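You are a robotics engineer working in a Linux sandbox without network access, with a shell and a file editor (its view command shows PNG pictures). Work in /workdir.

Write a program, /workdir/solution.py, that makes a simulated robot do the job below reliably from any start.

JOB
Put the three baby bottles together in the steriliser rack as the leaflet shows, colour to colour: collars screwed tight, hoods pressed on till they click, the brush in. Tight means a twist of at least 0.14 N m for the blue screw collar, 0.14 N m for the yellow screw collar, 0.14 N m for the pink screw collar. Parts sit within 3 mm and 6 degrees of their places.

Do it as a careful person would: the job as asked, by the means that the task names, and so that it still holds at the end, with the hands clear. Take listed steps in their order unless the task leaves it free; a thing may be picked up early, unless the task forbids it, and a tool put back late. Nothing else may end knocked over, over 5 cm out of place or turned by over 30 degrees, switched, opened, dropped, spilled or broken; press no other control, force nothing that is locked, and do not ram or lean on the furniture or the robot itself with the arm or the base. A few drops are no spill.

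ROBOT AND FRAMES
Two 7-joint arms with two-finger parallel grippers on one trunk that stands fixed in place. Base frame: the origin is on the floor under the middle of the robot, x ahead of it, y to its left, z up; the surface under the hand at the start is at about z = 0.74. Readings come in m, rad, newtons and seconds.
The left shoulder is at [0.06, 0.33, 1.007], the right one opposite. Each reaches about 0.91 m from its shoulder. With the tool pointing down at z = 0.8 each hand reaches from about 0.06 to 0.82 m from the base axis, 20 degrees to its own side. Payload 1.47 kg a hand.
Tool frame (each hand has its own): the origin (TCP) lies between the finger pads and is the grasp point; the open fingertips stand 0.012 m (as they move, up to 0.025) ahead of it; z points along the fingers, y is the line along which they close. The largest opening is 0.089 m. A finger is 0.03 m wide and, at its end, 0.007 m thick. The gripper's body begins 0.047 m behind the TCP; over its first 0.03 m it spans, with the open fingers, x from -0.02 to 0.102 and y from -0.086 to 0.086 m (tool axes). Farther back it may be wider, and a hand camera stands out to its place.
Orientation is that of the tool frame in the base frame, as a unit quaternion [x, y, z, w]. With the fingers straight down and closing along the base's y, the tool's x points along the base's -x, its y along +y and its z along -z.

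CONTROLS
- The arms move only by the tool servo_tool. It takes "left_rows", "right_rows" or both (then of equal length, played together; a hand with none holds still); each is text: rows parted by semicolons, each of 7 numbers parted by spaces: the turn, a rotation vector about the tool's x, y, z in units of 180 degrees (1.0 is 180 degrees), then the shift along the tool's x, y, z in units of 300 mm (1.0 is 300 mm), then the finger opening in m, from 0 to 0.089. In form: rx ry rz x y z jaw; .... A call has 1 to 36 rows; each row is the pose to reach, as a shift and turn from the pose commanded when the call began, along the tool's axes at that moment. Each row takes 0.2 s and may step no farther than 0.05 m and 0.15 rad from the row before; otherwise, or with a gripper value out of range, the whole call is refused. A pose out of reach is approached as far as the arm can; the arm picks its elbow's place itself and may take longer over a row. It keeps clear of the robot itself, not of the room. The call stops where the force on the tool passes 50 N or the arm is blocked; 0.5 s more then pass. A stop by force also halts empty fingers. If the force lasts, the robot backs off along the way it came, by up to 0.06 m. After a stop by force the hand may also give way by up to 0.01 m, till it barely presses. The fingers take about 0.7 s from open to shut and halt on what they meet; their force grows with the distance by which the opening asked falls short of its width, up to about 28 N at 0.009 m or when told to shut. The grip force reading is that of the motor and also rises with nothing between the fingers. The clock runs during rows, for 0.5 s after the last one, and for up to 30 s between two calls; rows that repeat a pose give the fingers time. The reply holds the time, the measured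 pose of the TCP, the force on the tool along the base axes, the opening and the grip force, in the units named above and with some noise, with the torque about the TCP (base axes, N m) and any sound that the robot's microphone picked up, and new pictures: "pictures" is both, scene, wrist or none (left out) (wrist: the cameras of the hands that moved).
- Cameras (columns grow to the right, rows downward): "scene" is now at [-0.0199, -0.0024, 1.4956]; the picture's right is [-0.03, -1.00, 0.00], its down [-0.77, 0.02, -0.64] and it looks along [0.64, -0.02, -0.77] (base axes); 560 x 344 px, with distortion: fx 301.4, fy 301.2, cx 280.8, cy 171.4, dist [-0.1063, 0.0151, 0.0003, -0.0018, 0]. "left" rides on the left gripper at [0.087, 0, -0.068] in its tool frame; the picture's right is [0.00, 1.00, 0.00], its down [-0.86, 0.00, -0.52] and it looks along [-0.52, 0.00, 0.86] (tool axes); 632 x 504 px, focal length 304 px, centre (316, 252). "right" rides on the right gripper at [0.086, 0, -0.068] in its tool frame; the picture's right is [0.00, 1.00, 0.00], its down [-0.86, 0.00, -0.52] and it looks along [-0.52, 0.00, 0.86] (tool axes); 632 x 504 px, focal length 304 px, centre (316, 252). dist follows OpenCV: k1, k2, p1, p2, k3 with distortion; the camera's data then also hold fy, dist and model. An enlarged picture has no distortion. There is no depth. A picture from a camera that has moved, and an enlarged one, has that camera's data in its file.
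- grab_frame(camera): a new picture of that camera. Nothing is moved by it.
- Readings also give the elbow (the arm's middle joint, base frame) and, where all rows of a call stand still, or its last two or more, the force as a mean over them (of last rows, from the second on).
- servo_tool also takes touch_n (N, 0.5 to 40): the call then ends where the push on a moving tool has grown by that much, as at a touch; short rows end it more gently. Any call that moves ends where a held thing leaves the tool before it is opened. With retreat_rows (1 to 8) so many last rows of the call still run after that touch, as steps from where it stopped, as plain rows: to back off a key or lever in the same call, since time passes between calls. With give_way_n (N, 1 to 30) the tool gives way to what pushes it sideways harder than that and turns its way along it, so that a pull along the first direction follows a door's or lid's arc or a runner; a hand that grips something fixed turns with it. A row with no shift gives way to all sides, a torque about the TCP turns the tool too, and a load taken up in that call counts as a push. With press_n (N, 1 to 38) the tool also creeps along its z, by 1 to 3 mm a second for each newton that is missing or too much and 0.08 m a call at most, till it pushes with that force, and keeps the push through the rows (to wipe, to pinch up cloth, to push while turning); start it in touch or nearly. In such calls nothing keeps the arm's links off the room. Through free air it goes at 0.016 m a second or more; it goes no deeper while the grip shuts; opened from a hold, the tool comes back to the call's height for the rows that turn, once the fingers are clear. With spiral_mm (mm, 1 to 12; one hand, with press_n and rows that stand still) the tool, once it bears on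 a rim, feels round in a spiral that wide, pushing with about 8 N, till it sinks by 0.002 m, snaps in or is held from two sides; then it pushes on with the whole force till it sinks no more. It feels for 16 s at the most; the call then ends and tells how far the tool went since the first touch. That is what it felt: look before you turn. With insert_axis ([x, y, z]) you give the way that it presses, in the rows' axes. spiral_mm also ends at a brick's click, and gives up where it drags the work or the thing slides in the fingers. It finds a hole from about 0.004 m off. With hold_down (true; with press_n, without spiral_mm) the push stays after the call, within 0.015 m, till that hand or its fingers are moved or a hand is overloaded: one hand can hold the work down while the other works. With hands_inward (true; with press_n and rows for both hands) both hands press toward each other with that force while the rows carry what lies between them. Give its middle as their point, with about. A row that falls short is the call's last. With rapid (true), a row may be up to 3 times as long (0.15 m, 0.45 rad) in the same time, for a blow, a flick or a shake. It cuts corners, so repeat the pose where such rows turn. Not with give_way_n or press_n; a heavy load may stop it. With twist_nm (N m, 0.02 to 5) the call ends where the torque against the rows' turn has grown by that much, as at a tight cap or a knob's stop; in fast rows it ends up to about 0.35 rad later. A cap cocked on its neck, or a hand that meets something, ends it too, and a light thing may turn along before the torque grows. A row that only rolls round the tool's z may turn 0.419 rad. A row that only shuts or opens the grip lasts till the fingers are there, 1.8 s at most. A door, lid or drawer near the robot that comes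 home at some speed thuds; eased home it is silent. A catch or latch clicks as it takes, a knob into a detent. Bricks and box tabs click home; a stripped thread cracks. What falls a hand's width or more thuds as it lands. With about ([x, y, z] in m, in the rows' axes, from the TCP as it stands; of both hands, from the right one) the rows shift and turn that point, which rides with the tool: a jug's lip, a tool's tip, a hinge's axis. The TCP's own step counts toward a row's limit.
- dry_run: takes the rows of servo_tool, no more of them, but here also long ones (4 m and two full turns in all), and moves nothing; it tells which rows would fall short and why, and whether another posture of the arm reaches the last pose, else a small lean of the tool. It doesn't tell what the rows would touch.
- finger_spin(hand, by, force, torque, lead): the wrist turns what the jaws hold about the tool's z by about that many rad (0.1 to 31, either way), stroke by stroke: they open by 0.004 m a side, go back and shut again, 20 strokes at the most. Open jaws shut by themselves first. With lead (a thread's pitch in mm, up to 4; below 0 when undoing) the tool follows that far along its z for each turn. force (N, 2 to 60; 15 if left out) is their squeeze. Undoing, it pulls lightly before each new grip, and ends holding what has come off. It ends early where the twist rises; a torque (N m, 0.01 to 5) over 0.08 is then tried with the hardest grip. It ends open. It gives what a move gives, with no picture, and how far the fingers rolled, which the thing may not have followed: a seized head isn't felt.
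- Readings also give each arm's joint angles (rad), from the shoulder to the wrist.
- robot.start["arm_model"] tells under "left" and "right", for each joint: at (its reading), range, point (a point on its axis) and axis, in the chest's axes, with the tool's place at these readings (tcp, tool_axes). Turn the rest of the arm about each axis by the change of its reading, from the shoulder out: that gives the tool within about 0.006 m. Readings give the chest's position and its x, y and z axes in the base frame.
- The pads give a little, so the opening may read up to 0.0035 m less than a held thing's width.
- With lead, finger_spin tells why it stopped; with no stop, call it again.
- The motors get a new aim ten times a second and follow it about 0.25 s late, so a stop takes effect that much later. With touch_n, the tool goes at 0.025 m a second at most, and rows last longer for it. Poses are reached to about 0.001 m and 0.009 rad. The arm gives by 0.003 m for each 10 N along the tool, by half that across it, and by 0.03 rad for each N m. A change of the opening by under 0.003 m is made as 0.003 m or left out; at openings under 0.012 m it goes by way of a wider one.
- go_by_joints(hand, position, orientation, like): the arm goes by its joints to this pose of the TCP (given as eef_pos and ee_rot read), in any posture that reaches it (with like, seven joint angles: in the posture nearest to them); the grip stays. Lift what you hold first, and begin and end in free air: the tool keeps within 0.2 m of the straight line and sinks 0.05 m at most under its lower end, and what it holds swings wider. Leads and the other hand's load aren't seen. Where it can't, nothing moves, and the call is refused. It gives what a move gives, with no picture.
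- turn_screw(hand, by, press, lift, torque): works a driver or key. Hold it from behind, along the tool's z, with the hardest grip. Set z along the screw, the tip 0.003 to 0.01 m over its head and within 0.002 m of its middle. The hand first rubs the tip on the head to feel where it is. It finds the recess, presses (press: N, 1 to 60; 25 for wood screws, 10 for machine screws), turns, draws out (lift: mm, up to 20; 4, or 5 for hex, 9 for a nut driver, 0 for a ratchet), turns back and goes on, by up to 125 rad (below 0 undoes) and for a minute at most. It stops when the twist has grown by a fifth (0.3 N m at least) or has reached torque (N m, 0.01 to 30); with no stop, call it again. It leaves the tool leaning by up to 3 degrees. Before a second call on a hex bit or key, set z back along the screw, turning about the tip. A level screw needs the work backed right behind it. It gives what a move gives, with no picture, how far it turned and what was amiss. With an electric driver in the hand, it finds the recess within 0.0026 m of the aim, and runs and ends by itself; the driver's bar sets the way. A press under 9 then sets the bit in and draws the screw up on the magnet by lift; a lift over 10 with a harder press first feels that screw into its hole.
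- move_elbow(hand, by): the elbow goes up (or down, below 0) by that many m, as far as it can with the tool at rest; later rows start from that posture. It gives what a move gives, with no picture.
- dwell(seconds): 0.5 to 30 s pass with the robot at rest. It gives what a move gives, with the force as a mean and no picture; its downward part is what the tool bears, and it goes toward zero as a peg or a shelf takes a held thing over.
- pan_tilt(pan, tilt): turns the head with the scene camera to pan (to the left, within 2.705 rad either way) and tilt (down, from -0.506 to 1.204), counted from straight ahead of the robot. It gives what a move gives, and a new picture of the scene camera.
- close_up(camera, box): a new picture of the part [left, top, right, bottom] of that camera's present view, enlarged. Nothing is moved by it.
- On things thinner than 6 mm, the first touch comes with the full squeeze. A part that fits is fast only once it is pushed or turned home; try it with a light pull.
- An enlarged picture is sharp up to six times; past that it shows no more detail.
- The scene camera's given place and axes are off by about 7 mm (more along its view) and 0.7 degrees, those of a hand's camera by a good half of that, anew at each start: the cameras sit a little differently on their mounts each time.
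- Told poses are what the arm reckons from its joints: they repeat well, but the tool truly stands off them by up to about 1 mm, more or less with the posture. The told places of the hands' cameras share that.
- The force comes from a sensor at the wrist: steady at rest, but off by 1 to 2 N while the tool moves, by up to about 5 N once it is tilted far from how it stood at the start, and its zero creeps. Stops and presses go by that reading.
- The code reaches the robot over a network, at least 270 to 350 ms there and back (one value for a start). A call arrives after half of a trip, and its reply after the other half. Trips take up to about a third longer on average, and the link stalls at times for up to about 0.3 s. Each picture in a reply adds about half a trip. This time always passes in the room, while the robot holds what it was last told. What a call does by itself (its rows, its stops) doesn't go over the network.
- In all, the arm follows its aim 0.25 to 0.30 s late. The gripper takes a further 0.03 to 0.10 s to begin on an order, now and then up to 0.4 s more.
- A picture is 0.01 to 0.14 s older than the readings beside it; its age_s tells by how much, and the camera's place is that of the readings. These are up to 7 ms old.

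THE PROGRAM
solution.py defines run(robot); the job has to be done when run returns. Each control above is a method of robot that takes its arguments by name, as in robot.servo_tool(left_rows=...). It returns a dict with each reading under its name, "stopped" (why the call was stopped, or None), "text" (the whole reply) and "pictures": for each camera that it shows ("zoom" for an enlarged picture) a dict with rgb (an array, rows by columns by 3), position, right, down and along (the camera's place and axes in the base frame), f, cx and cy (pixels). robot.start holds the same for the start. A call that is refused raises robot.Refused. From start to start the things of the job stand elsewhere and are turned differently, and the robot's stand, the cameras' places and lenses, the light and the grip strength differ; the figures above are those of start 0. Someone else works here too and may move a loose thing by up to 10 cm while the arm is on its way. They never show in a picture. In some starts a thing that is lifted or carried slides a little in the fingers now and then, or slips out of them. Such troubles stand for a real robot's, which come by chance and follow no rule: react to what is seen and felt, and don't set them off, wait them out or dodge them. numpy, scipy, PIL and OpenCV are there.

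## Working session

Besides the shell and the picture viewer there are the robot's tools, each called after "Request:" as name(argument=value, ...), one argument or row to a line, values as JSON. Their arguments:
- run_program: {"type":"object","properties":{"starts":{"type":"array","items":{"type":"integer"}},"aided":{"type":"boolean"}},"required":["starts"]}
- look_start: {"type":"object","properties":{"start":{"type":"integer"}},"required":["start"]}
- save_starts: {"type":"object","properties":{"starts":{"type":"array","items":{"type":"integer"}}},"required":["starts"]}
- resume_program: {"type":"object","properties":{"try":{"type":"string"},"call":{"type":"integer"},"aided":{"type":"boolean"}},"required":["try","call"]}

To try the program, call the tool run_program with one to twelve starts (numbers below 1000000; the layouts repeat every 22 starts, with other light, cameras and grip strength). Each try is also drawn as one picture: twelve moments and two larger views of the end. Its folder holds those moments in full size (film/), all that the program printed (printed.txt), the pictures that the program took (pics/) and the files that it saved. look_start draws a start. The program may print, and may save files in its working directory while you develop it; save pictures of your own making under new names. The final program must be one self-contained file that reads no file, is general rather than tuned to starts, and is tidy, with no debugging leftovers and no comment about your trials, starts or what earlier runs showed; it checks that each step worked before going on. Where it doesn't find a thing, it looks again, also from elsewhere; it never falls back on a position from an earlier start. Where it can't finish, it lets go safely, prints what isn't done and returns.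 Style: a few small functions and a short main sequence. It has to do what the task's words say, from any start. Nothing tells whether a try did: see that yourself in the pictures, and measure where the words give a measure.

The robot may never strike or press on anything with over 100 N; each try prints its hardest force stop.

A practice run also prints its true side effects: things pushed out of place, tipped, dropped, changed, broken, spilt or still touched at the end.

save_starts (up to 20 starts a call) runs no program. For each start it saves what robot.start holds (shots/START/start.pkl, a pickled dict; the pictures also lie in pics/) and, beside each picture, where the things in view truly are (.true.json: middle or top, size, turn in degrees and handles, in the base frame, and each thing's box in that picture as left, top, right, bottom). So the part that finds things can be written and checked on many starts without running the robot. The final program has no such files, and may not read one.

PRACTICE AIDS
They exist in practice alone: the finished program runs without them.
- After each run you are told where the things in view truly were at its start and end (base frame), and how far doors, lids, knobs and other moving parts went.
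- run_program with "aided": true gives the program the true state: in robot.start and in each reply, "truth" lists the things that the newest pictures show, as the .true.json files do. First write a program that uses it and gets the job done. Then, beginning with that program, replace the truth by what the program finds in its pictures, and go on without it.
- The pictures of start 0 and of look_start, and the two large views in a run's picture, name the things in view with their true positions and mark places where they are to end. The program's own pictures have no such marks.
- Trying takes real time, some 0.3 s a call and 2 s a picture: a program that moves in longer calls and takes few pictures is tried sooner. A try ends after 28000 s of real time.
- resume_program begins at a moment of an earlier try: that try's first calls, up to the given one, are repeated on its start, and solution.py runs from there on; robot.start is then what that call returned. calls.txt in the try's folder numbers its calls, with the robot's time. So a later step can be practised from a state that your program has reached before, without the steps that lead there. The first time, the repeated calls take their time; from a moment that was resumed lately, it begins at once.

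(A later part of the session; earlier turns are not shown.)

View /workdir/v.png

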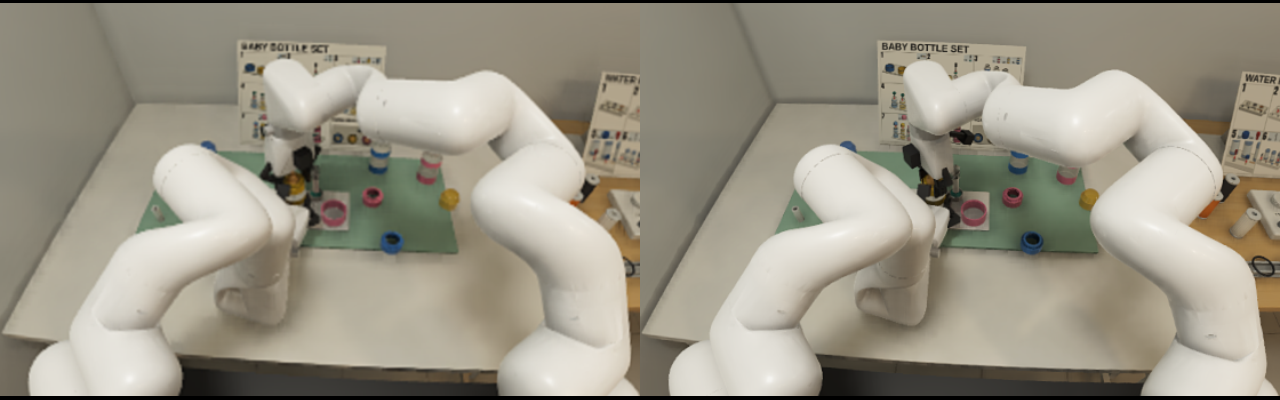

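```bash
cd /workdir; ls src; wc -l src/*.py; cat src/a_base.py
```

```text
a_base.py
b_see.py
c_find.py
d_arms.py
dbg.py
e_plan.py
py
  207 src/a_base.py
  192 src/b_see.py
  175 src/c_find.py
  157 src/d_arms.py
   56 src/dbg.py
  139 src/e_plan.py
  926 total
"""Puts three baby bottles together in the steriliser rack, in the order of the leaflet.

The hand cameras find every part by fitting its outline. Each part is taken with a grasp that clears its
neighbours and lets it be set down upright, is measured again in the fingers, and is twisted gently into place.
Lengths are in metres and angles in radians unless noted; a pose is a 4 x 4 matrix in the base frame.
"""
import itertools
from collections import namedtuple

import cv2
import numpy as np
from scipy.optimize import least_squares
from scipy.spatial import KDTree
from scipy.spatial.transform import Rotation

# ---------------------------------------------------------------- geometry

X, Y, UP = np.eye(3)
inv, norm = np.linalg.inv, np.linalg.norm


def frame(R=np.eye(3), p=(0, 0, 0)):
    T = np.eye(4)
    T[:3, :3], T[:3, 3] = R, p
    return T


def turn(rotvec):
    return Rotation.from_rotvec(rotvec).as_matrix()


def rotvec(T):
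    return Rotation.from_matrix(T[..., :3, :3]).as_rotvec()


def carry(T, points):
    return np.asarray(points) @ T[:3, :3].T + T[:3, 3]


def moved(T, shift):
    return frame(T[:3, :3], T[:3, 3] + shift)


def spun(T, angle):
    """The pose turned about its own z."""
    return T @ frame(turn(UP * angle))


def stance(p, tilt=0., heading=0.):
    """A pose at p whose z leans from the vertical by tilt, toward heading."""
    return frame(turn(UP * heading) @ turn(Y * tilt), p)


def pointing(p, yaw=0., pitch=0.):
    """A tool pose at p that points down with the camera ahead, pitched forward and then yawed by so many degrees."""
    return stance(p, np.radians(-pitch), np.radians(yaw)) @ frame(np.diag([1, -1, -1]))


def backed(T, distance):
    return moved(T, -T[:3, 2] * distance)


def lean(T):
    return np.arccos(np.clip(T[..., 2, 2], -1, 1))


def balls(points, radius):
    return np.c_[points, np.full(len(points), radius)]


def corners(boxes):
    return np.array([corner for box in boxes for corner in itertools.product(*box.T)])


def wireframe(boxes, step=.006):
    """Points along the edges of boxes, each given as its low and its high corner."""
    lines = [np.linspace(a, b, int(norm(b - a) / step) + 2)
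             for box in boxes for a, b in itertools.combinations(corners([box]), 2) if (a != b).sum() == 1]
    return np.vstack(lines)


# ---------------------------------------------------------------- the things

class Shape:
    """A solid of revolution about z, from its outline as (height, radius) in mm.

    A third number marks the stretch that starts there as clear or white, and so not to be seen by its colour.
    """

    def __init__(self, *outline):
        profile, coloured = [], []
        for a, b in zip(outline, outline[1:]):
            n = int(np.hypot(b[0] - a[0], b[1] - a[1]) / 7) + 1
            profile += list(np.linspace(a[:2], b[:2], n, endpoint=False))
            coloured += [len(a) == 2] * n
        profile = np.array(profile + [outline[-1][:2]]) / 1000
        angles = np.arange(40) * np.pi / 20
        self.coloured = np.array(coloured)
        self.height, self.radius = profile.max(0)
        self.mesh = self.revolve(profile, angles)
        self.faces = self.revolve((profile[1:] + profile[:-1]) / 2, angles + np.pi / 40)
        self.normals = self.revolve(np.diff(profile, axis=0)[:, ::-1] * [-1, 1], angles + np.pi / 40)
        self.points = self.mesh[:, ::2].reshape(-1, 3)

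    @staticmethod
    def revolve(profile, angles):
        z, r = profile[:, :1], profile[:, 1:]
        return np.stack([r * np.cos(angles), r * np.sin(angles), z + 0 * angles], -1)


SHAPES = {
    'brush': Shape((0, 0), (0, 14), (16, 14), (25, 8, 0), (76, 8, 0), (76, 11, 0), (112, 11, 0), (112, 0)),
    'bottle': Shape((0, 0, 0), (0, 26, 0), (5, 27.6), (30.7, 27.6, 0), (66.7, 27.6), (86.2, 27.6, 0), (96, 20, 0),
                    (112, 20, 0), (112, 17)),
    'vent': Shape((0, 0), (0, 2.5), (3, 4), (46, 4), (55, 17), (58.5, 17), (58.5, 20.3), (62.3, 20.3), (62.3, 8.8),
                  (73.5, 8.8), (75, 7.3), (75, 0)),
    'teat': Shape((0, 0), (0, 19), (1.5, 20), (4, 19), (4, 14.8), (14.4, 14.8), (19.4, 14.2), (24.9, 10.7), (29.5, 5.7),
                  (39.5, 5.7), (42, 3), (42, 0)),
    'collar': Shape((0, 21.2), (0, 26.2), (21, 26.4), (23, 25), (23, 21.5), (29, 21.5), (29, 15.3), (21, 15.3),
                    (21, 21.2), (0, 21.2)),
    'hood': Shape((0, 0), (0, 24.5), (25, 24.5), (39.7, 18.4), (43, 9), (43, 0)),
    'ring': Shape((0, 28.3), (0, 32), (28, 32), (28, 28.3), (0, 28.3)),
    'socket': Shape((0, 18), (18, 18), (18, 15)),
    'peg': Shape((0, 9), (45, 9), (45, 0)),
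}
# The ways each kind comes to rest: its tilt in degrees, and where its colour shows most (off the axis, height).
RESTS = {'brush': [(0, 0, .01), (88, 0, .01)],
         'bottle': [(0, .012, .018), (180, .012, .076), (90, 0, .025), (90, 0, .045), (90, 0, .07)],
         'vent': [(0, 0, .058), (74, 0, .055), (140, 0, .058)],
         'teat': [(0, 0, .013), (25, 0, .013), (111, 0, .013)],
         'collar': [(0, 0, .014), (180, 0, .014), (25, 0, .014), (90, 0, .014), (155, 0, .014)],
         'hood': [(0, 0, .019), (180, 0, .019), (25, 0, .019), (90, 0, .019)]}
# Lowest and highest hue in degrees, and least saturation.
HUES = {'pink': (-38, 2, .25), 'orange': (25, 39.5, .36), 'yellow': (39.5, 60, .38), 'green': (115, 168, .1),
        'teal': (160, 192, .36), 'blue': (198, 230, .32)}
TABLE, BOARD_TOP, RACK_TOP = .74, .752, .76
BOARD, PLATE = np.array([.16, .4]), np.array([.0625, .135])  # half sizes
PEGS, WALL = [[-.105, y, 0] for y in (.201, .273, .345)], .6  # from the board's middle
SOCKET = np.array([.06, -.0475, 0])  # from the rack's middle ring, like the slots
SLOTS = {'pink': -.095, 'yellow': 0., 'blue': .095}
OWN_COLOURS = {'brush': 'teal', 'vent': 'teal', 'teat': 'orange'}
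# The leaflet's steps, and the height of each part's foot over the rack's plate once a step is done.
JOBS = [('brush', 'socket')] + list(itertools.product(['bottle', 'vent', 'teat', 'collar', 'screwing', 'hood', 'pressing'],
                                                      ['yellow', 'pink', 'blue']))
SEATS = {'brush': 0, 'bottle': 0, 'vent': .0535, 'teat': .116, 'collar': .1055, 'hood': .1235}
THREAD, PITCH = .006, .003


class Part(namedtuple('Part', 'kind colour pose')):
    """A thing with the pose of its foot."""

    @property
    def shape(self):
        return SHAPES[self.kind]

    @property
    def middle(self):
        return carry(self.pose, UP * self.shape.height / 2)

    @property
    def points(self):
        return carry(self.pose, self.shape.points)

    @property
    def name(self):
        return self.kind if self.kind in OWN_COLOURS else f'{self.colour} {self.kind}'

    @property
    def flat(self):
        return np.sin(lean(self.pose)) < .01

    @property
    def box(self):
        r = self.shape.radius
        return np.array([[[-r, -r, 0], [r, r, self.shape.height]]])

    def at(self, pose):
        return self._replace(pose=pose)

# ---------------------------------------------------------------- the gripper

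CAMERA = frame(np.array([[0, 1, 0], [-.8555, 0, -.5178], [-.5178, 0, .8555]]).T, [.0865, 0, -.068])
LENS = frame(turn([-.0025, -.0008, .0012]), [.00012, .00005, -.00085])
FINGER_EDGES = np.array([[10, 0, 10.53, -10, 0, 10.53], [-14.22, -.12, 5, -14.22, -.12, -18], [16, 6.72, 7, 16, 6.72, 0],
                         [9, 12.89, -3, 9, 12.89, -18], [14, 6, 11.41, 14, 2.5, 11.41]]) / 1000
WIDE = .089


def fingertip(width):
    """How far the fingertips stand ahead of the TCP at this opening."""
    return np.sqrt(.055 ** 2 - (width / 2 - .009) ** 2) - .03


def gripper_boxes(width, slack=0.):
    """The gripper as boxes in the tool frame, the camera last; slack adds what the fingers sweep as they close."""
    tip, inner, outer = fingertip(width), width / 2, width / 2 + slack
    knuckle = .049 + .037 * (2 * outer / WIDE) ** .8
    finger = np.array([[-.016, inner, tip - .042, .016, outer + .007, tip],
                       [-.009, inner, tip - .042, .009, outer + .013, tip - .008],
                       [-.017, max(0, inner - .008), -.05, .017, outer + .019, tip - .038],
                       [-.009, inner, -.085, .009, knuckle, tip - .05]])
    body = [[-.024, -.052, -.08, .024, .052, -.047], [-.037, -.052, -.19, .037, .052, -.08],
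            [-.056, -.018, -.12, 0, .018, -.08], [.03, -.008, -.125, .075, .008, -.088],
            [.069, -.015, -.103, .109, .015, -.061]]
    return np.vstack([finger, finger[:, [0, 4, 2, 3, 1, 5]] * [1, -1, 1, 1, -1, 1], body]).reshape(-1, 2, 3)
```

```bash
cd /workdir; cat src/b_see.py
```

```text
# ---------------------------------------------------------------- seeing

def sample(image, pixels):
    u = (pixels - .5).astype(np.float32)
    return cv2.remap(image, u[..., 0], u[..., 1], cv2.INTER_LINEAR, borderMode=cv2.BORDER_CONSTANT)


def peak(gain, offsets):
    """Where the gain peaks along each line, to a fraction of a pixel."""
    near = np.abs(offsets - offsets[gain.argmax(1), None]) < 1.6
    weight = np.maximum(gain - gain.max(1, keepdims=True) / 2, 0) * near + 1e-9
    return (weight * offsets).sum(1) / weight.sum(1)


def white_balance(rgb):
    """Gains that turn the commonest light colour, the table's, to grey."""
    pixels = rgb[::4, ::4].reshape(-1, 3) + 1.
    pixels = pixels[(pixels.min(1) > 70) & (pixels.max(1) < 250)]
    tints, tint = np.log(pixels[:, ::2] / pixels[:, 1:2]), np.array([.03, -.06])
    for radius in (.25, .12, .06, .04):
        near = np.abs(tints - tint).max(1) < radius
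        tint = np.median(tints[near], 0) if near.any() else tint
    return np.exp(-np.array([tint[0], 0, tint[1]], np.float32))


def find_mount(picture, width):
    """The camera's true place on the gripper, from the outline of the open fingers in its picture."""
    def pixel(points, error):
        q = (points - CAMERA[:3, 3] - error[:3]) @ CAMERA[:3, :3] @ turn(error[3:])
        return q[..., :2] / q[..., 2:] * picture['f'] + [picture['cx'], picture['cy']]

    points = np.linspace(FINGER_EDGES[:, :3], FINGER_EDGES[:, 3:], 12).reshape(-1, 3) + Y * width / 2
    along = points + np.tile(FINGER_EDGES[:, 3:] - FINGER_EDGES[:, :3], (12, 1)) * .01
    inside = 0 * points + [.003, width / 2 + .005, -.006]
    points, along, inside = (np.vstack([a, a * [1, -1, 1]]) for a in (points, along, inside))
    error, grey = np.zeros(6), picture['rgb'].max(2).astype(np.float32)
    u = pixel(points, error)
    n = (pixel(along, error) - u)[:, ::-1] * [1, -1]
    n *= (np.sign(((u - pixel(inside, error)) * n).sum(1)) / norm(n, axis=1))[:, None]
    shifts = np.array(list(itertools.product(np.linspace(-.011, .011, 23), repeat=3)))
    dark, u = cv2.GaussianBlur(np.clip(grey, 35, 75), (0, 0), 2), pixel(points - shifts[:, None], error)
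    error[:3] = shifts[(sample(dark, u + 3 * n) - sample(dark, u - 3 * n)).mean(1).argmax()]
    for reach in (6, 4, 4):
        u, offsets = pixel(points, error), np.arange(-reach, reach + .01, .25)
        lines = sample(grey, u[:, None] + n[:, None] * offsets[:, None])
        rise = np.maximum(lines[:, 6:] - lines[:, :-6], 0) * (lines[:, :-6] < 70)
        edge, found = u + n * peak(rise, offsets[3:-3])[:, None], rise.max(1) > 15
        error = least_squares(lambda e: np.r_[((pixel(points, e) - edge) * n).sum(1) * found / .4, e / .004],
                              error, loss='soft_l1', x_scale=.001).x
    return frame(CAMERA[:3, :3] @ turn(error[3:]), CAMERA[:3, 3] + error[:3]) @ LENS


class View:
    """A picture of a hand camera with its colour masks; screens are (pose, boxes) that hide what lies behind them."""

    def __init__(self, picture, tcp, width, mount, gains):
        axes = np.array([picture['right'], picture['down'], picture['along']]).T
        self.tool = frame(Rotation.from_matrix(axes @ CAMERA[:3, :3].T).as_matrix(), tcp)
        self.axes, self.eye = (self.tool @ mount)[:3, :3], (self.tool @ mount)[:3, 3]
        self.focal, self.centre = picture['f'], np.array([picture['cx'], picture['cy']])
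        self.size = np.array(picture['rgb'].shape[1::-1])
        self.screens = [(self.tool, gripper_boxes(width)[:-2])]
        self.rgb = cv2.GaussianBlur(picture['rgb'].astype(np.float32), (0, 0), .7) * gains / 255
        hue, saturation, value = cv2.split(cv2.cvtColor(self.rgb, cv2.COLOR_RGB2HSV))
        hue, saturation = (hue + 60) % 360 - 60, saturation * (saturation * value > .05)
        self.masks = {colour: ((hue > low) & (hue <= high) & (saturation > least)) * np.uint8(255)
                      for colour, (low, high, least) in HUES.items()}
        self.open = np.full(hue.shape, 255, np.uint8)
        for box in self.screens[0][1]:
            hull = cv2.convexHull(self.pixel(carry(self.tool, corners([box]))).astype(np.int32))
            cv2.fillConvexPoly(self.open, hull, 0)

    def pixel(self, points):
        q = (points - self.eye) @ self.axes
        return q[..., :2] / np.maximum(q[..., 2:], .008) * self.focal + self.centre

    def shows(self, points):
        """Which of the points lie in the picture and before every screen."""
        u = self.pixel(points)
        shown = ((u > 5) & (u < self.size - 5)).all(1)
        for pose, boxes in self.screens:
            eye = carry(inv(pose), self.eye)
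            cuts = (boxes - eye) / (carry(inv(pose), points) - eye + 1e-12)[:, None, None]
            enter, leave = cuts.min(2).max(2), cuts.max(2).min(2)
            shown &= ~((enter < leave) & (leave > 0) & (enter < .98)).any(1)
        return shown


def outline(part, view):
    """The outline of the part's coloured surface in a view: points, outward normals and lengths in pixels."""
    shape, mesh = part.shape, carry(part.pose, part.shape.mesh)
    u = view.pixel(mesh)
    low, high = (np.clip(c, 0, view.size).astype(int) for c in (u.min((0, 1)) - 4, u.max((0, 1)) + 5))
    front = (((carry(inv(part.pose), view.eye) - shape.faces) * shape.normals).sum(-1) > 0) & shape.coloured[:, None]
    if (high - low).min() < 6 or not front.any():
        return np.zeros((0, 3)), np.zeros((0, 2)), np.zeros(0)
    drawn, a = np.zeros((high - low)[::-1], np.uint8), ((u - low - .5) * 16).astype(np.int32)
    b = np.roll(a, -1, 1)
    for quad in np.stack([a[:-1], b[:-1], b[1:], a[1:]], 2)[front]:
        cv2.fillConvexPoly(drawn, quad, 255, cv2.LINE_8, 4)
    rims, flanks = np.diff(front, axis=0, prepend=False, append=False), front != np.roll(front, 1, 1)
    starts, ends = np.vstack([mesh[rims], mesh[:-1][flanks]]), np.vstack([np.roll(mesh, -1, 1)[rims], mesh[1:][flanks]])
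    points, n = (starts + ends) / 2, (view.pixel(ends) - view.pixel(starts))[:, ::-1] * [1, -1]
    length = norm(n, axis=1) + 1e-9
    n /= length[:, None]
    side = sample(drawn, view.pixel(points)[:, None] - low + n[:, None] * [[-1.8], [1.8]]) @ [1., -1.]
    keep = (np.abs(side) > 180) & (length > .3) & view.shows(points)
    return points[keep], n[keep] * np.sign(side[keep, None]), length[keep]


Edges = namedtuple('Edges', 'view points normals length miss found scale')


def edges(parts, views, reach):
    """For each part and view, how far outside the outline the colour's edge lies (miss), searched within reach."""
    for part, view in itertools.product(parts, views):
        points, n, length = outline(part, view)
        if len(points):
            scale = view.focal / ((points.mean(0) - view.eye) @ view.axes[:, 2])
            span = np.clip(reach * scale, 3, 40)
            offsets = np.arange(-span - 2, span + 2.01, .5)
            lines = view.pixel(points)[:, None] + n[:, None] * offsets[:, None]
            mask, rgb, offsets = sample(view.masks[part.colour], lines) / 255, sample(view.rgb, lines), offsets[4:-4]
            gain = norm(rgb[:, 5:-3] - rgb[:, 3:-5], axis=2) * np.maximum(mask[:, :-8] - mask[:, 8:], 0)
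            gain /= 1 + (offsets / span) ** 2
            yield Edges(view, points, n, length / scale, (peak(gain, offsets) + .28) / scale, gain.max(1) > .012, scale)


# How far a fit may be expected to shift along and turn about x, y and z, and the reaches of its rounds.
FREE, RESTING = (.01, .01, .01, .3, .3, .3), (.01, .01, .002, .2, .2, .2)
STANDING, SEATED = (.005, .005, .0001, .0002, .0002, .05), (.002, .002, .002, .02, .02, .02)
HELD = (.001, .0001, .001, .003, .03, .003)
COARSE, FINE = (.012, .008, .005), (.005, .003, .002, .0015)
SURE = .4  # the agreement from which a part counts as seen


def fit(parts, views, doubt, reaches=FINE, about=None):
    """The motion that takes the parts' outlines onto the edges of their colours; doubt counts in the frame about."""
    about = frame(p=np.mean([part.middle for part in parts], 0)) if about is None else about
    prior, total, motion, axes = np.diag(1 / np.square(doubt)), np.zeros(6), np.eye(4), about[:3, :3].T
    for reach in reaches:
        pivot, rows = carry(motion, about[:3, 3]), [np.zeros((0, 9))]
        for e in edges([part.at(motion @ part.pose) for part in parts], views, reach):
            steps = np.stack([a + 0 * e.points for a in axes] + [np.cross(a, e.points - pivot) for a in axes])
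            slopes = ((e.view.pixel(e.points + steps * 1e-4) - e.view.pixel(e.points)) * e.normals).sum(-1) / 1e-4
            noise = np.full(len(e.miss), max(.0003, .5 / e.scale))
            rows.append(np.c_[slopes.T / e.scale, e.miss, e.length * e.found / .004, noise])
        rows, step = np.vstack(rows), np.zeros(6)
        slopes, (miss, weight, noise) = rows[:, :6], rows[:, 6:].T
        for share in (1, .5, .25):
            w = weight / noise ** 2 / (1 + ((miss - slopes @ step) / np.maximum(noise, reach * share)) ** 2) ** 2
            step = np.linalg.solve(slopes.T * w @ slopes + prior, slopes.T * w @ miss - prior @ total)
        total += step
        motion = frame(turn(step[3:] @ axes), pivot + step[:3] @ axes) @ moved(motion, -pivot)
    return motion


def fitted(part, views, *how):
    return part.at(fit([part], views, *how) @ part.pose)


def agreement(parts, views):
    """The share of the outlines in sight that lies on edges of their colours."""
    hit = seen = 0.
    for e in edges(parts, views, .002):
        seen += e.length.sum()
        hit += (e.length * e.found / (1 + (e.miss / max(1 / e.scale, .0007)) ** 4)).sum()
    return hit / (seen + .02)


def votes(views, colour, points):
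    """For each point of a grid, the share of the views open to it that show the colour there."""
    hits, seen = 0., 0.
    for view in views:
        u = view.pixel(points)
        hits, seen = hits + sample(view.masks[colour] & view.open, u) / 255, seen + sample(view.open, u) / 255
    return hits / (seen + .5)


def level_grid(z):
    x, y = np.meshgrid(np.arange(.2, 1.05, .004), np.arange(-.7, .8, .004), indexing='ij')
    return np.stack([x, y, z + 0 * x], -1).astype(np.float32)


def spots(views, colour):
    """Places near the table where most views show the colour, the clearest first."""
    share = np.max([votes(views, colour, level_grid(z)) for z in np.arange(TABLE + .008, TABLE + .06, .008)], 0)
    share = cv2.GaussianBlur((share ** 3).astype(np.float32), (0, 0), 4.5)
    tops = (share > .02) & (share == cv2.dilate(share, np.ones((7, 7), np.uint8)))
    return level_grid(0)[tops][np.argsort(-share[tops])]
```

```bash
cd /workdir; cat src/c_find.py
```

```text
# ---------------------------------------------------------------- finding

def rings(rack):
    return [Part('ring', colour, rack @ frame(p=Y * offset)) for colour, offset in SLOTS.items()]


def kinds_of(colour):
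    return [kind for kind in RESTS if OWN_COLOURS.get(kind, colour if colour in SLOTS else None) == colour]


def best(pairs, count=None):
    return sorted(pairs, key=lambda pair: -pair[0])[:count]


def same(a, b):
    return a.kind == b.kind and norm(a.middle - b.middle) < .012


def overlap(a, b):
    """Whether two guesses explain the same patch of colour."""
    a, b = (carry(part.pose, part.shape.faces[part.shape.coloured, ::4].reshape(-1, 3)) for part in (a, b))
    return (norm(a[:, None] - b, axis=2).min(1) < .008).mean() > .2


def nearest(views, point, count=4):
    """The views that see the point from closest by."""
    return sorted((v for v in views if v.shows(point[None])[0]), key=lambda v: norm(v.eye - point))[:count]


def find_board(views):
    """The pose of the green board's top, its y along the long side, or None."""
    grid = level_grid(BOARD_TOP)
    green = cv2.morphologyEx((votes(views, 'green', grid) > .5).astype(np.uint8), cv2.MORPH_OPEN, np.ones((3, 3)))
    if green.sum() < 5000:
        return None
    patch = max(cv2.findContours(green, cv2.RETR_EXTERNAL, cv2.CHAIN_APPROX_NONE)[0], key=cv2.contourArea)[:, 0]
    middle, size, angle = cv2.minAreaRect(grid[patch[:, 1], patch[:, 0], :2] * 1000)
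    if np.abs(np.sort(size) / 1000 - BOARD * 2).max() < .03:
        return stance([*np.divide(middle, 1000), BOARD_TOP], 0, np.radians((angle + 45) % 90 - 45))


def find_leaflet(views, board):
    """Points on the leaflet, which leans behind the board; the three bottles drawn on it mark its middle."""
    slope = board @ stance([.176, 0, TABLE - BOARD_TOP], np.radians(30))
    y, z = np.meshgrid(np.arange(-.15, .2, .002), np.arange(.025, .11, .002))
    drawn = np.prod([votes(views, colour, carry(slope, np.stack([0 * y, y + offset / 3, z], -1))).mean(0) + .02
                     for colour, offset in SLOTS.items()], 0)
    middle = y[0, drawn >= drawn.max() * .9]
    y, z = np.meshgrid(np.arange(middle.min() - .215, middle.max() + .225, .012), np.arange(0, .32, .012))
    return carry(slope, np.stack([0 * y, y, z], -1)).reshape(-1, 3)


def find_rack(views, found, last):
    """The pose of the foot of the rack's middle ring, its y toward the blue one, or None."""
    poses = [stance((a + b) / 2 + UP * RACK_TOP, 0, np.arctan2(*(b - a)[1::-1]) - np.pi / 2)
             for a, b in itertools.product(found['pink'], found['blue']) if abs(norm(b - a) - 2 * SLOTS['blue']) < .04]
    poses = [fit(rings(pose), views, STANDING, COARSE + FINE) @ pose for pose in poses + [last] if pose is not None]
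    for score, pose in best([(agreement(rings(pose), views), pose) for pose in poses], 1):
        if score > .25:
            return stance([*pose[:2, 3], RACK_TOP], 0, rotvec(pose)[2])


class Scene:
    """What is known of the table: the fixed things, the rack, the parts in their seats and the loose ones."""

    def __init__(self):
        self.board = self.rack = self.leaflet = None
        self.done, self.loose = set(), []

    def seat(self, kind, slot):
        """The part in its place in the rack."""
        place = [0, SLOTS[slot], SEATS[kind]] if slot in SLOTS else SOCKET
        sunk = THREAD if kind == 'collar' and ('screwing', slot) in self.done else 0
        return Part(kind, OWN_COLOURS.get(kind, slot), self.rack @ frame(p=place - UP * sunk))

    def stack(self, slot):
        """The ring or the socket, and the parts in it from the bottom up."""
        base = [ring for ring in rings(self.rack) if ring.colour == slot] or [Part('socket', None, self.rack @ frame(p=SOCKET))]
        return base + [self.seat(kind, slot) for kind in SEATS if (kind, slot) in self.done]

    def things(self, part=None):
        """Everything that stands on the table, apart from the part: what it is stacked with, and the rest."""
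        pegs = [Part('peg', None, self.board @ frame(p=place)) for place in PEGS]
        own = [thing for slot in (*SLOTS, 'socket') for thing in self.stack(slot)]
        rest = [thing for thing in self.loose + pegs]
        if part is None:
            return [], own + rest
        near = [norm((thing.middle - part.middle)[:2]) < .02 for thing in own]
        rest += [thing for thing, is_near in zip(own, near) if not is_near]
        own = [thing for thing, is_near in zip(own, near) if is_near]
        return [[thing for thing in group if not same(thing, part)] for group in (own, rest)]

    def ground(self, points, margin=0.):
        """The height of the table, the board or the rack's plate under each point."""
        on_board = (np.abs(carry(inv(self.board), points)[..., :2]) < BOARD + margin).all(-1)
        on_rack = (np.abs(carry(inv(self.rack), points)[..., :2] - [.022, 0]) < PLATE + margin).all(-1)
        return np.where(on_rack, RACK_TOP, np.where(on_board, BOARD_TOP, TABLE))

    def gap(self, part, margin=0.):
        points = part.points
        return (points[:, 2] - self.ground(points, margin)).min()

    def score(self, part, views):
        """How well the part agrees with the views, and with resting on the ground."""
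        astray = max(self.gap(part, .004), -self.gap(part, -.004)) - .002
        return agreement([part], views) - np.clip(30 * astray, 0, .2) + .12 * part.flat

    def explain(self, kind, colour, spot, views, flat):
        """The score and the pose of the best guess at a part over the spot: one that stands flat, or one that lies."""
        tried = []
        for tilt, aside, height in (rest for rest in RESTS[kind] if flat == (rest[0] % 180 == 0)):
            for heading in np.arange(0, 360, 30 if not flat else 60 if aside else 360):
                part = Part(kind, colour, stance(spot, *np.radians([tilt, heading])) @ frame(p=[aside, 0, -height]))
                part = part.at(moved(part.pose, -UP * self.gap(part, -.004)))
                part = fitted(part, views[:3], STANDING if flat else RESTING, COARSE)
                tried.append((self.score(part, views), part))
        tried = [fitted(part, views, STANDING if flat else FREE, COARSE[-1:] + FINE) for _, part in best(tried, 3)]
        return best([(self.score(part, views), part) for part in tried], 1)

    def candidates(self, colour, spot, views):
        views, found = nearest(views, spot + UP * (BOARD_TOP + .02)), []
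        for flat in (True, False):
            if not any(score > .82 for score, _ in found):
                found += [pair for kind in kinds_of(colour) for pair in self.explain(kind, colour, spot, views, flat)]
        return found

    def may_hold_part(self, spot):
        """Whether the spot lies on the table, off the leaflet and outside the rack's rings."""
        return (abs(carry(inv(self.board), spot)[1]) < .585 and norm((self.leaflet - spot)[:, :2], axis=1).min() > .012
                and all(norm((ring.pose[:3, 3] - spot)[:2]) > .03 for ring in rings(self.rack)))

    def wanted(self, part):
        """How many parts like this one have yet to be seated."""
        return sum(job[0] == part.kind and job not in self.done and self.seat(*job).colour == part.colour for job in JOBS)

    def find_parts(self, views, found):
        """Finds the loose parts anew; those that still lie as they did need no search."""
        pairs = []
        for part in self.loose:
            near = nearest(views, part.middle)
            part = fitted(part, near, STANDING if part.flat else FREE)
            pairs.append((self.score(part, near), part))
        kept = [part for score, part in pairs if score > .65]
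        for colour, places in found.items():
            for spot in filter(self.may_hold_part, places):
                if all(norm((part.points - spot)[:, :2], axis=1).min() > .015 for part in kept if part.colour == colour):
                    pairs += self.candidates(colour, spot, views)
        self.loose = []
        for score, part in best(pairs):
            alike = [other for other in self.loose if other.colour == part.colour]
            room = sum(other.kind == part.kind for other in alike) < self.wanted(part)
            if score > SURE and room and not any(overlap(part, other) for other in alike):
                self.loose.append(part)

    def check_stacks(self, views):
        """Takes back the steps whose parts are no longer on top of their stacks."""
        for slot in (*SLOTS, 'socket'):
            for part in self.stack(slot)[:0:-1]:
                near = nearest(views, part.middle)
                if len(near) < 2 or agreement([fitted(part, near, SEATED)], near) > .2:
                    break
                self.done -= {job for job in JOBS[JOBS.index((part.kind, slot)):] if job[1] == slot}

    def update(self, views):
        """Takes in a survey of the table; tells whether the board and the rack were found."""
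        if self.board is None:
            self.board = find_board(views)
        found = {colour: spots(views, colour) for colour in HUES if colour != 'green'}
        rack = find_rack(views, found, self.rack)
        if self.board is None or rack is None:
            return False
        self.rack, self.leaflet = rack, find_leaflet(views, self.board)
        self.check_stacks(views)
        self.find_parts(views, found)
        return True
```

```bash
cd /workdir; cat src/d_arms.py
```

```text
# ---------------------------------------------------------------- the arms

class Trouble(Exception):
    """A step did not go as planned."""


class Arm:
    """The kinematics of one arm, for many postures at once."""

    def __init__(self, start, name):
        model, chest = start['arm_model'][name], frame(np.transpose(start['chest axes']), start['chest position'])
        self.zero, self.limits = np.array(model['at']), np.transpose(model['range'])
        self.pivots, axes = carry(chest, model['point']), model['axis'] @ chest[:3, :3].T
        self.axes = axes / norm(axes, axis=1, keepdims=True)
        self.tool = chest @ frame(Rotation.from_matrix(np.transpose(model['tool_axes'])).as_matrix(), model['tcp'])
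        self.shoulder, self.side = self.pivots[0], np.sign(self.pivots[0, 1])

    def forward(self, joints):
        """The tool's poses, and a point on each joint's axis with its direction."""
        T, pivots, axes = np.tile(np.eye(4), (len(joints), 1, 1)), [], []
        for pivot, axis, angle in zip(self.pivots, self.axes, (joints - self.zero).T):
            pivots.append(T[:, :3, :3] @ pivot + T[:, :3, 3])
            axes.append(T[:, :3, :3] @ axis)
            T[:, :3, :3] = T[:, :3, :3] @ turn(axis * angle[:, None])
            T[:, :3, 3] = pivots[-1] - T[:, :3, :3] @ pivot
        return T @ self.tool, np.stack(pivots, 1), np.stack(axes, 1)

    def solve(self, goals):
        """Postures with the elbow up for the goals, and whether each reaches its goal well within the limits."""
        way = goals[:, :3, 3] - .25 * goals[:, :3, 2] - self.shoulder
        joints = np.tile([0, .2, 0, 1.8, 0, 1.2, 0], (len(goals), 1))
        joints[:, 0] = np.arctan2(way[:, 1], way[:, 0]) * self.axes[0, 2]
        for left in range(16, 0, -1):
            tools, pivots, axes = self.forward(joints)
            error = np.c_[4 * (goals - tools)[:, :3, 3], rotvec(goals[:, :3, :3] @ tools[:, :3, :3].transpose(0, 2, 1))]
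            jacobian = np.dstack([4 * np.cross(axes, tools[:, None, :3, 3] - pivots), axes]).transpose(0, 2, 1)
            pull = -joints * np.eye(7)[2] * .3 * (left > 6)
            weights = np.linalg.solve(jacobian @ jacobian.transpose(0, 2, 1) + .003 * np.eye(6),
                                      error[..., None] - jacobian @ pull[..., None])
            step = pull + (jacobian * weights).sum(1)
            joints = joints + step / np.maximum(1, 2 * np.abs(step).max(1, keepdims=True))
            joints[:, 6] = (joints[:, 6] + np.pi) % (2 * np.pi) - np.pi
            joints[:, :6] = np.clip(joints[:, :6], self.limits[0, :6] + .15, self.limits[1, :6] - .15)
        return joints, (norm(error, axis=1) < .008) & (np.abs(joints[:, 4::2]) < 2.4).all(1) & (joints[:, 3] > .62)

    def links(self, joints):
        """Balls (x, y, z, radius) that cover the arm from the shoulder to the wrist."""
        tools, pivots, _ = self.forward(joints)
        flange, back = pivots[:, 6], -tools[:, :3, 2]
        centres = np.concatenate([np.linspace(pivots[:, 1], pivots[:, 3], 4, axis=1)[:, 1:],
                                  np.linspace(pivots[:, 3], pivots[:, 4], 6, axis=1)[:, 1:],
                                  np.stack([flange + .09 * back, flange + .04 * back], 1)], 1)
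        return np.dstack([centres, 0 * centres[..., 0] + [.08, .08, .085, .09, .08, .07, .065, .07, .06, .05]])

    def body(self, tool, joints, width):
        """Balls that cover the arm and its gripper."""
        return np.vstack([self.links(joints[None])[0], balls(carry(tool, wireframe(gripper_boxes(width), .01)), .002)])


def steps(start, goals, stride, swing):
    """Poses from start through the goals, no farther apart than stride and swing."""
    path = []
    for a, b in zip([start, *goals], goals):
        spin, shift = rotvec(inv(a) @ b), (b - a)[:3, 3]
        count = int(max(norm(shift) / stride, norm(spin) / swing)) + 1
        path += [moved(a @ frame(turn(spin * share)), shift * share) for share in np.arange(1, count + 1) / count]
    return path


def close(a, b, distance, angle):
    return norm((a - b)[:3, 3]) < distance and norm(rotvec(inv(a) @ b)) < angle


class Hand(Arm):
    """An arm with its gripper and camera. aim is the commanded pose; held is the gripped part, in the tool frame."""

    def __init__(self, rig, name):
        super().__init__(rig.state, name)
        self.rig, self.name, self.jaw, self.held = rig, name, WIDE, None
        self.aim, self.rest = self.pose, pointing([.28, .38 * self.side, 1.06])
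        picture = rig.state['pictures'][name]
        self.mount, self.gains = find_mount(picture, self.width), white_balance(picture['rgb'])

    def read(self, key):
        return np.array(self.rig.state[f'{self.name}_{key}'])

    pose = property(lambda self: frame(Rotation.from_quat(self.read('ee_rot')).as_matrix(), self.read('eef_pos')))
    joints = property(lambda self: self.read('joint angles'))
    width = property(lambda self: float(self.read('grip_width')))
    other = property(lambda self: self.rig.hands[self is self.rig.hands[0]])

    def posture(self, goal):
        return self.solve(goal[None])[0][0]

    def route(self, goal):
        """Poses on the straight line to the goal, turning the way that the joints allow."""
        ends = self.joints, self.posture(goal)
        path = self.forward(np.linspace(*ends, 21))[0]
        turned = 20 * norm(rotvec(inv(path[:-1]) @ path[1:]), axis=1).max()
        count = int(max(turned / .135, norm((goal - self.aim)[:3, 3]) / .042)) + 2
        path = self.forward(np.linspace(*ends, count))[0]
        path[:, :3, 3] = np.linspace(self.aim[:3, 3], goal[:3, 3], count)
        path[0], path[-1] = self.aim, goal
        return path

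    def move(self, *goals, **options):
        return self.rig.play({self: goals}, **options)

    def grip(self, jaw):
        self.jaw = jaw
        self.move(self.aim)

    def swing(self, goal):
        """Goes to the goal by the joints, in the planned posture."""
        try:
            self.rig.call('go_by_joints', hand=self.name, position=goal[:3, 3].tolist(), like=self.posture(goal).tolist(),
                          orientation=Rotation.from_matrix(goal[:3, :3]).as_quat().tolist())
        except self.rig.robot.Refused:
            raise Trouble(f'the {self.name} arm finds no way') from None
        self.aim = self.pose

    def view(self):
        """The picture that came with the last move."""
        return View(self.rig.state['pictures'][self.name], self.read('eef_pos'), self.width, self.mount, self.gains)


class Rig:
    """The robot with its two hands, its latest readings and the number of snaps that it has heard."""

    def __init__(self, robot):
        self.robot, self.state, self.snaps = robot, robot.start, 0
        self.hands = Hand(self, 'left'), Hand(self, 'right')

    def call(self, control, **arguments):
        self.state = getattr(self.robot, control)(**arguments)
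        self.snaps += 'snap' in self.state['text'].partition('heard')[2]

    def play(self, goals, look=False, wait=0, stride=.048, swing=.148, **limits):
        """Takes each hand through its goals. Tells whether one of the limits stopped it; any other stop is a trouble."""
        paths = {hand: steps(hand.aim, poses, stride, swing) for hand, poses in goals.items()}
        count = max(map(len, paths.values())) + wait + look
        paths = {hand: np.array(path + path[-1:] * (count - len(path))) for hand, path in paths.items()}
        while count:
            turned = np.max([norm(rotvec(inv(hand.aim) @ path), axis=1) for hand, path in paths.items()], 0)
            n = min(36, count, *np.flatnonzero(turned > 3))
            rows = {f'{hand.name}_rows': ';'.join(' '.join(f'{v:.6f}' for v in [*rotvec(T) / np.pi, *T[:3, 3] / .3, hand.jaw])
                                                  for T in inv(hand.aim) @ path[:n]) for hand, path in paths.items()}
            self.call('servo_tool', pictures='wrist' if look and n == count else 'none', **rows, **limits)
            stopped = self.state['stopped']
            for hand, path in paths.items():
                hand.aim = path[n - 1] if not stopped and close(hand.pose, path[n - 1], .0012, .015) else hand.pose
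            if stopped and (not limits or 'left the tool' in stopped):
                raise Trouble(stopped)
            if stopped or any(not close(hand.aim, path[n - 1], .03, .3) for hand, path in paths.items()):
                return bool(stopped)
            paths, count = {hand: path[n:] for hand, path in paths.items()}, count - n
        return False
```

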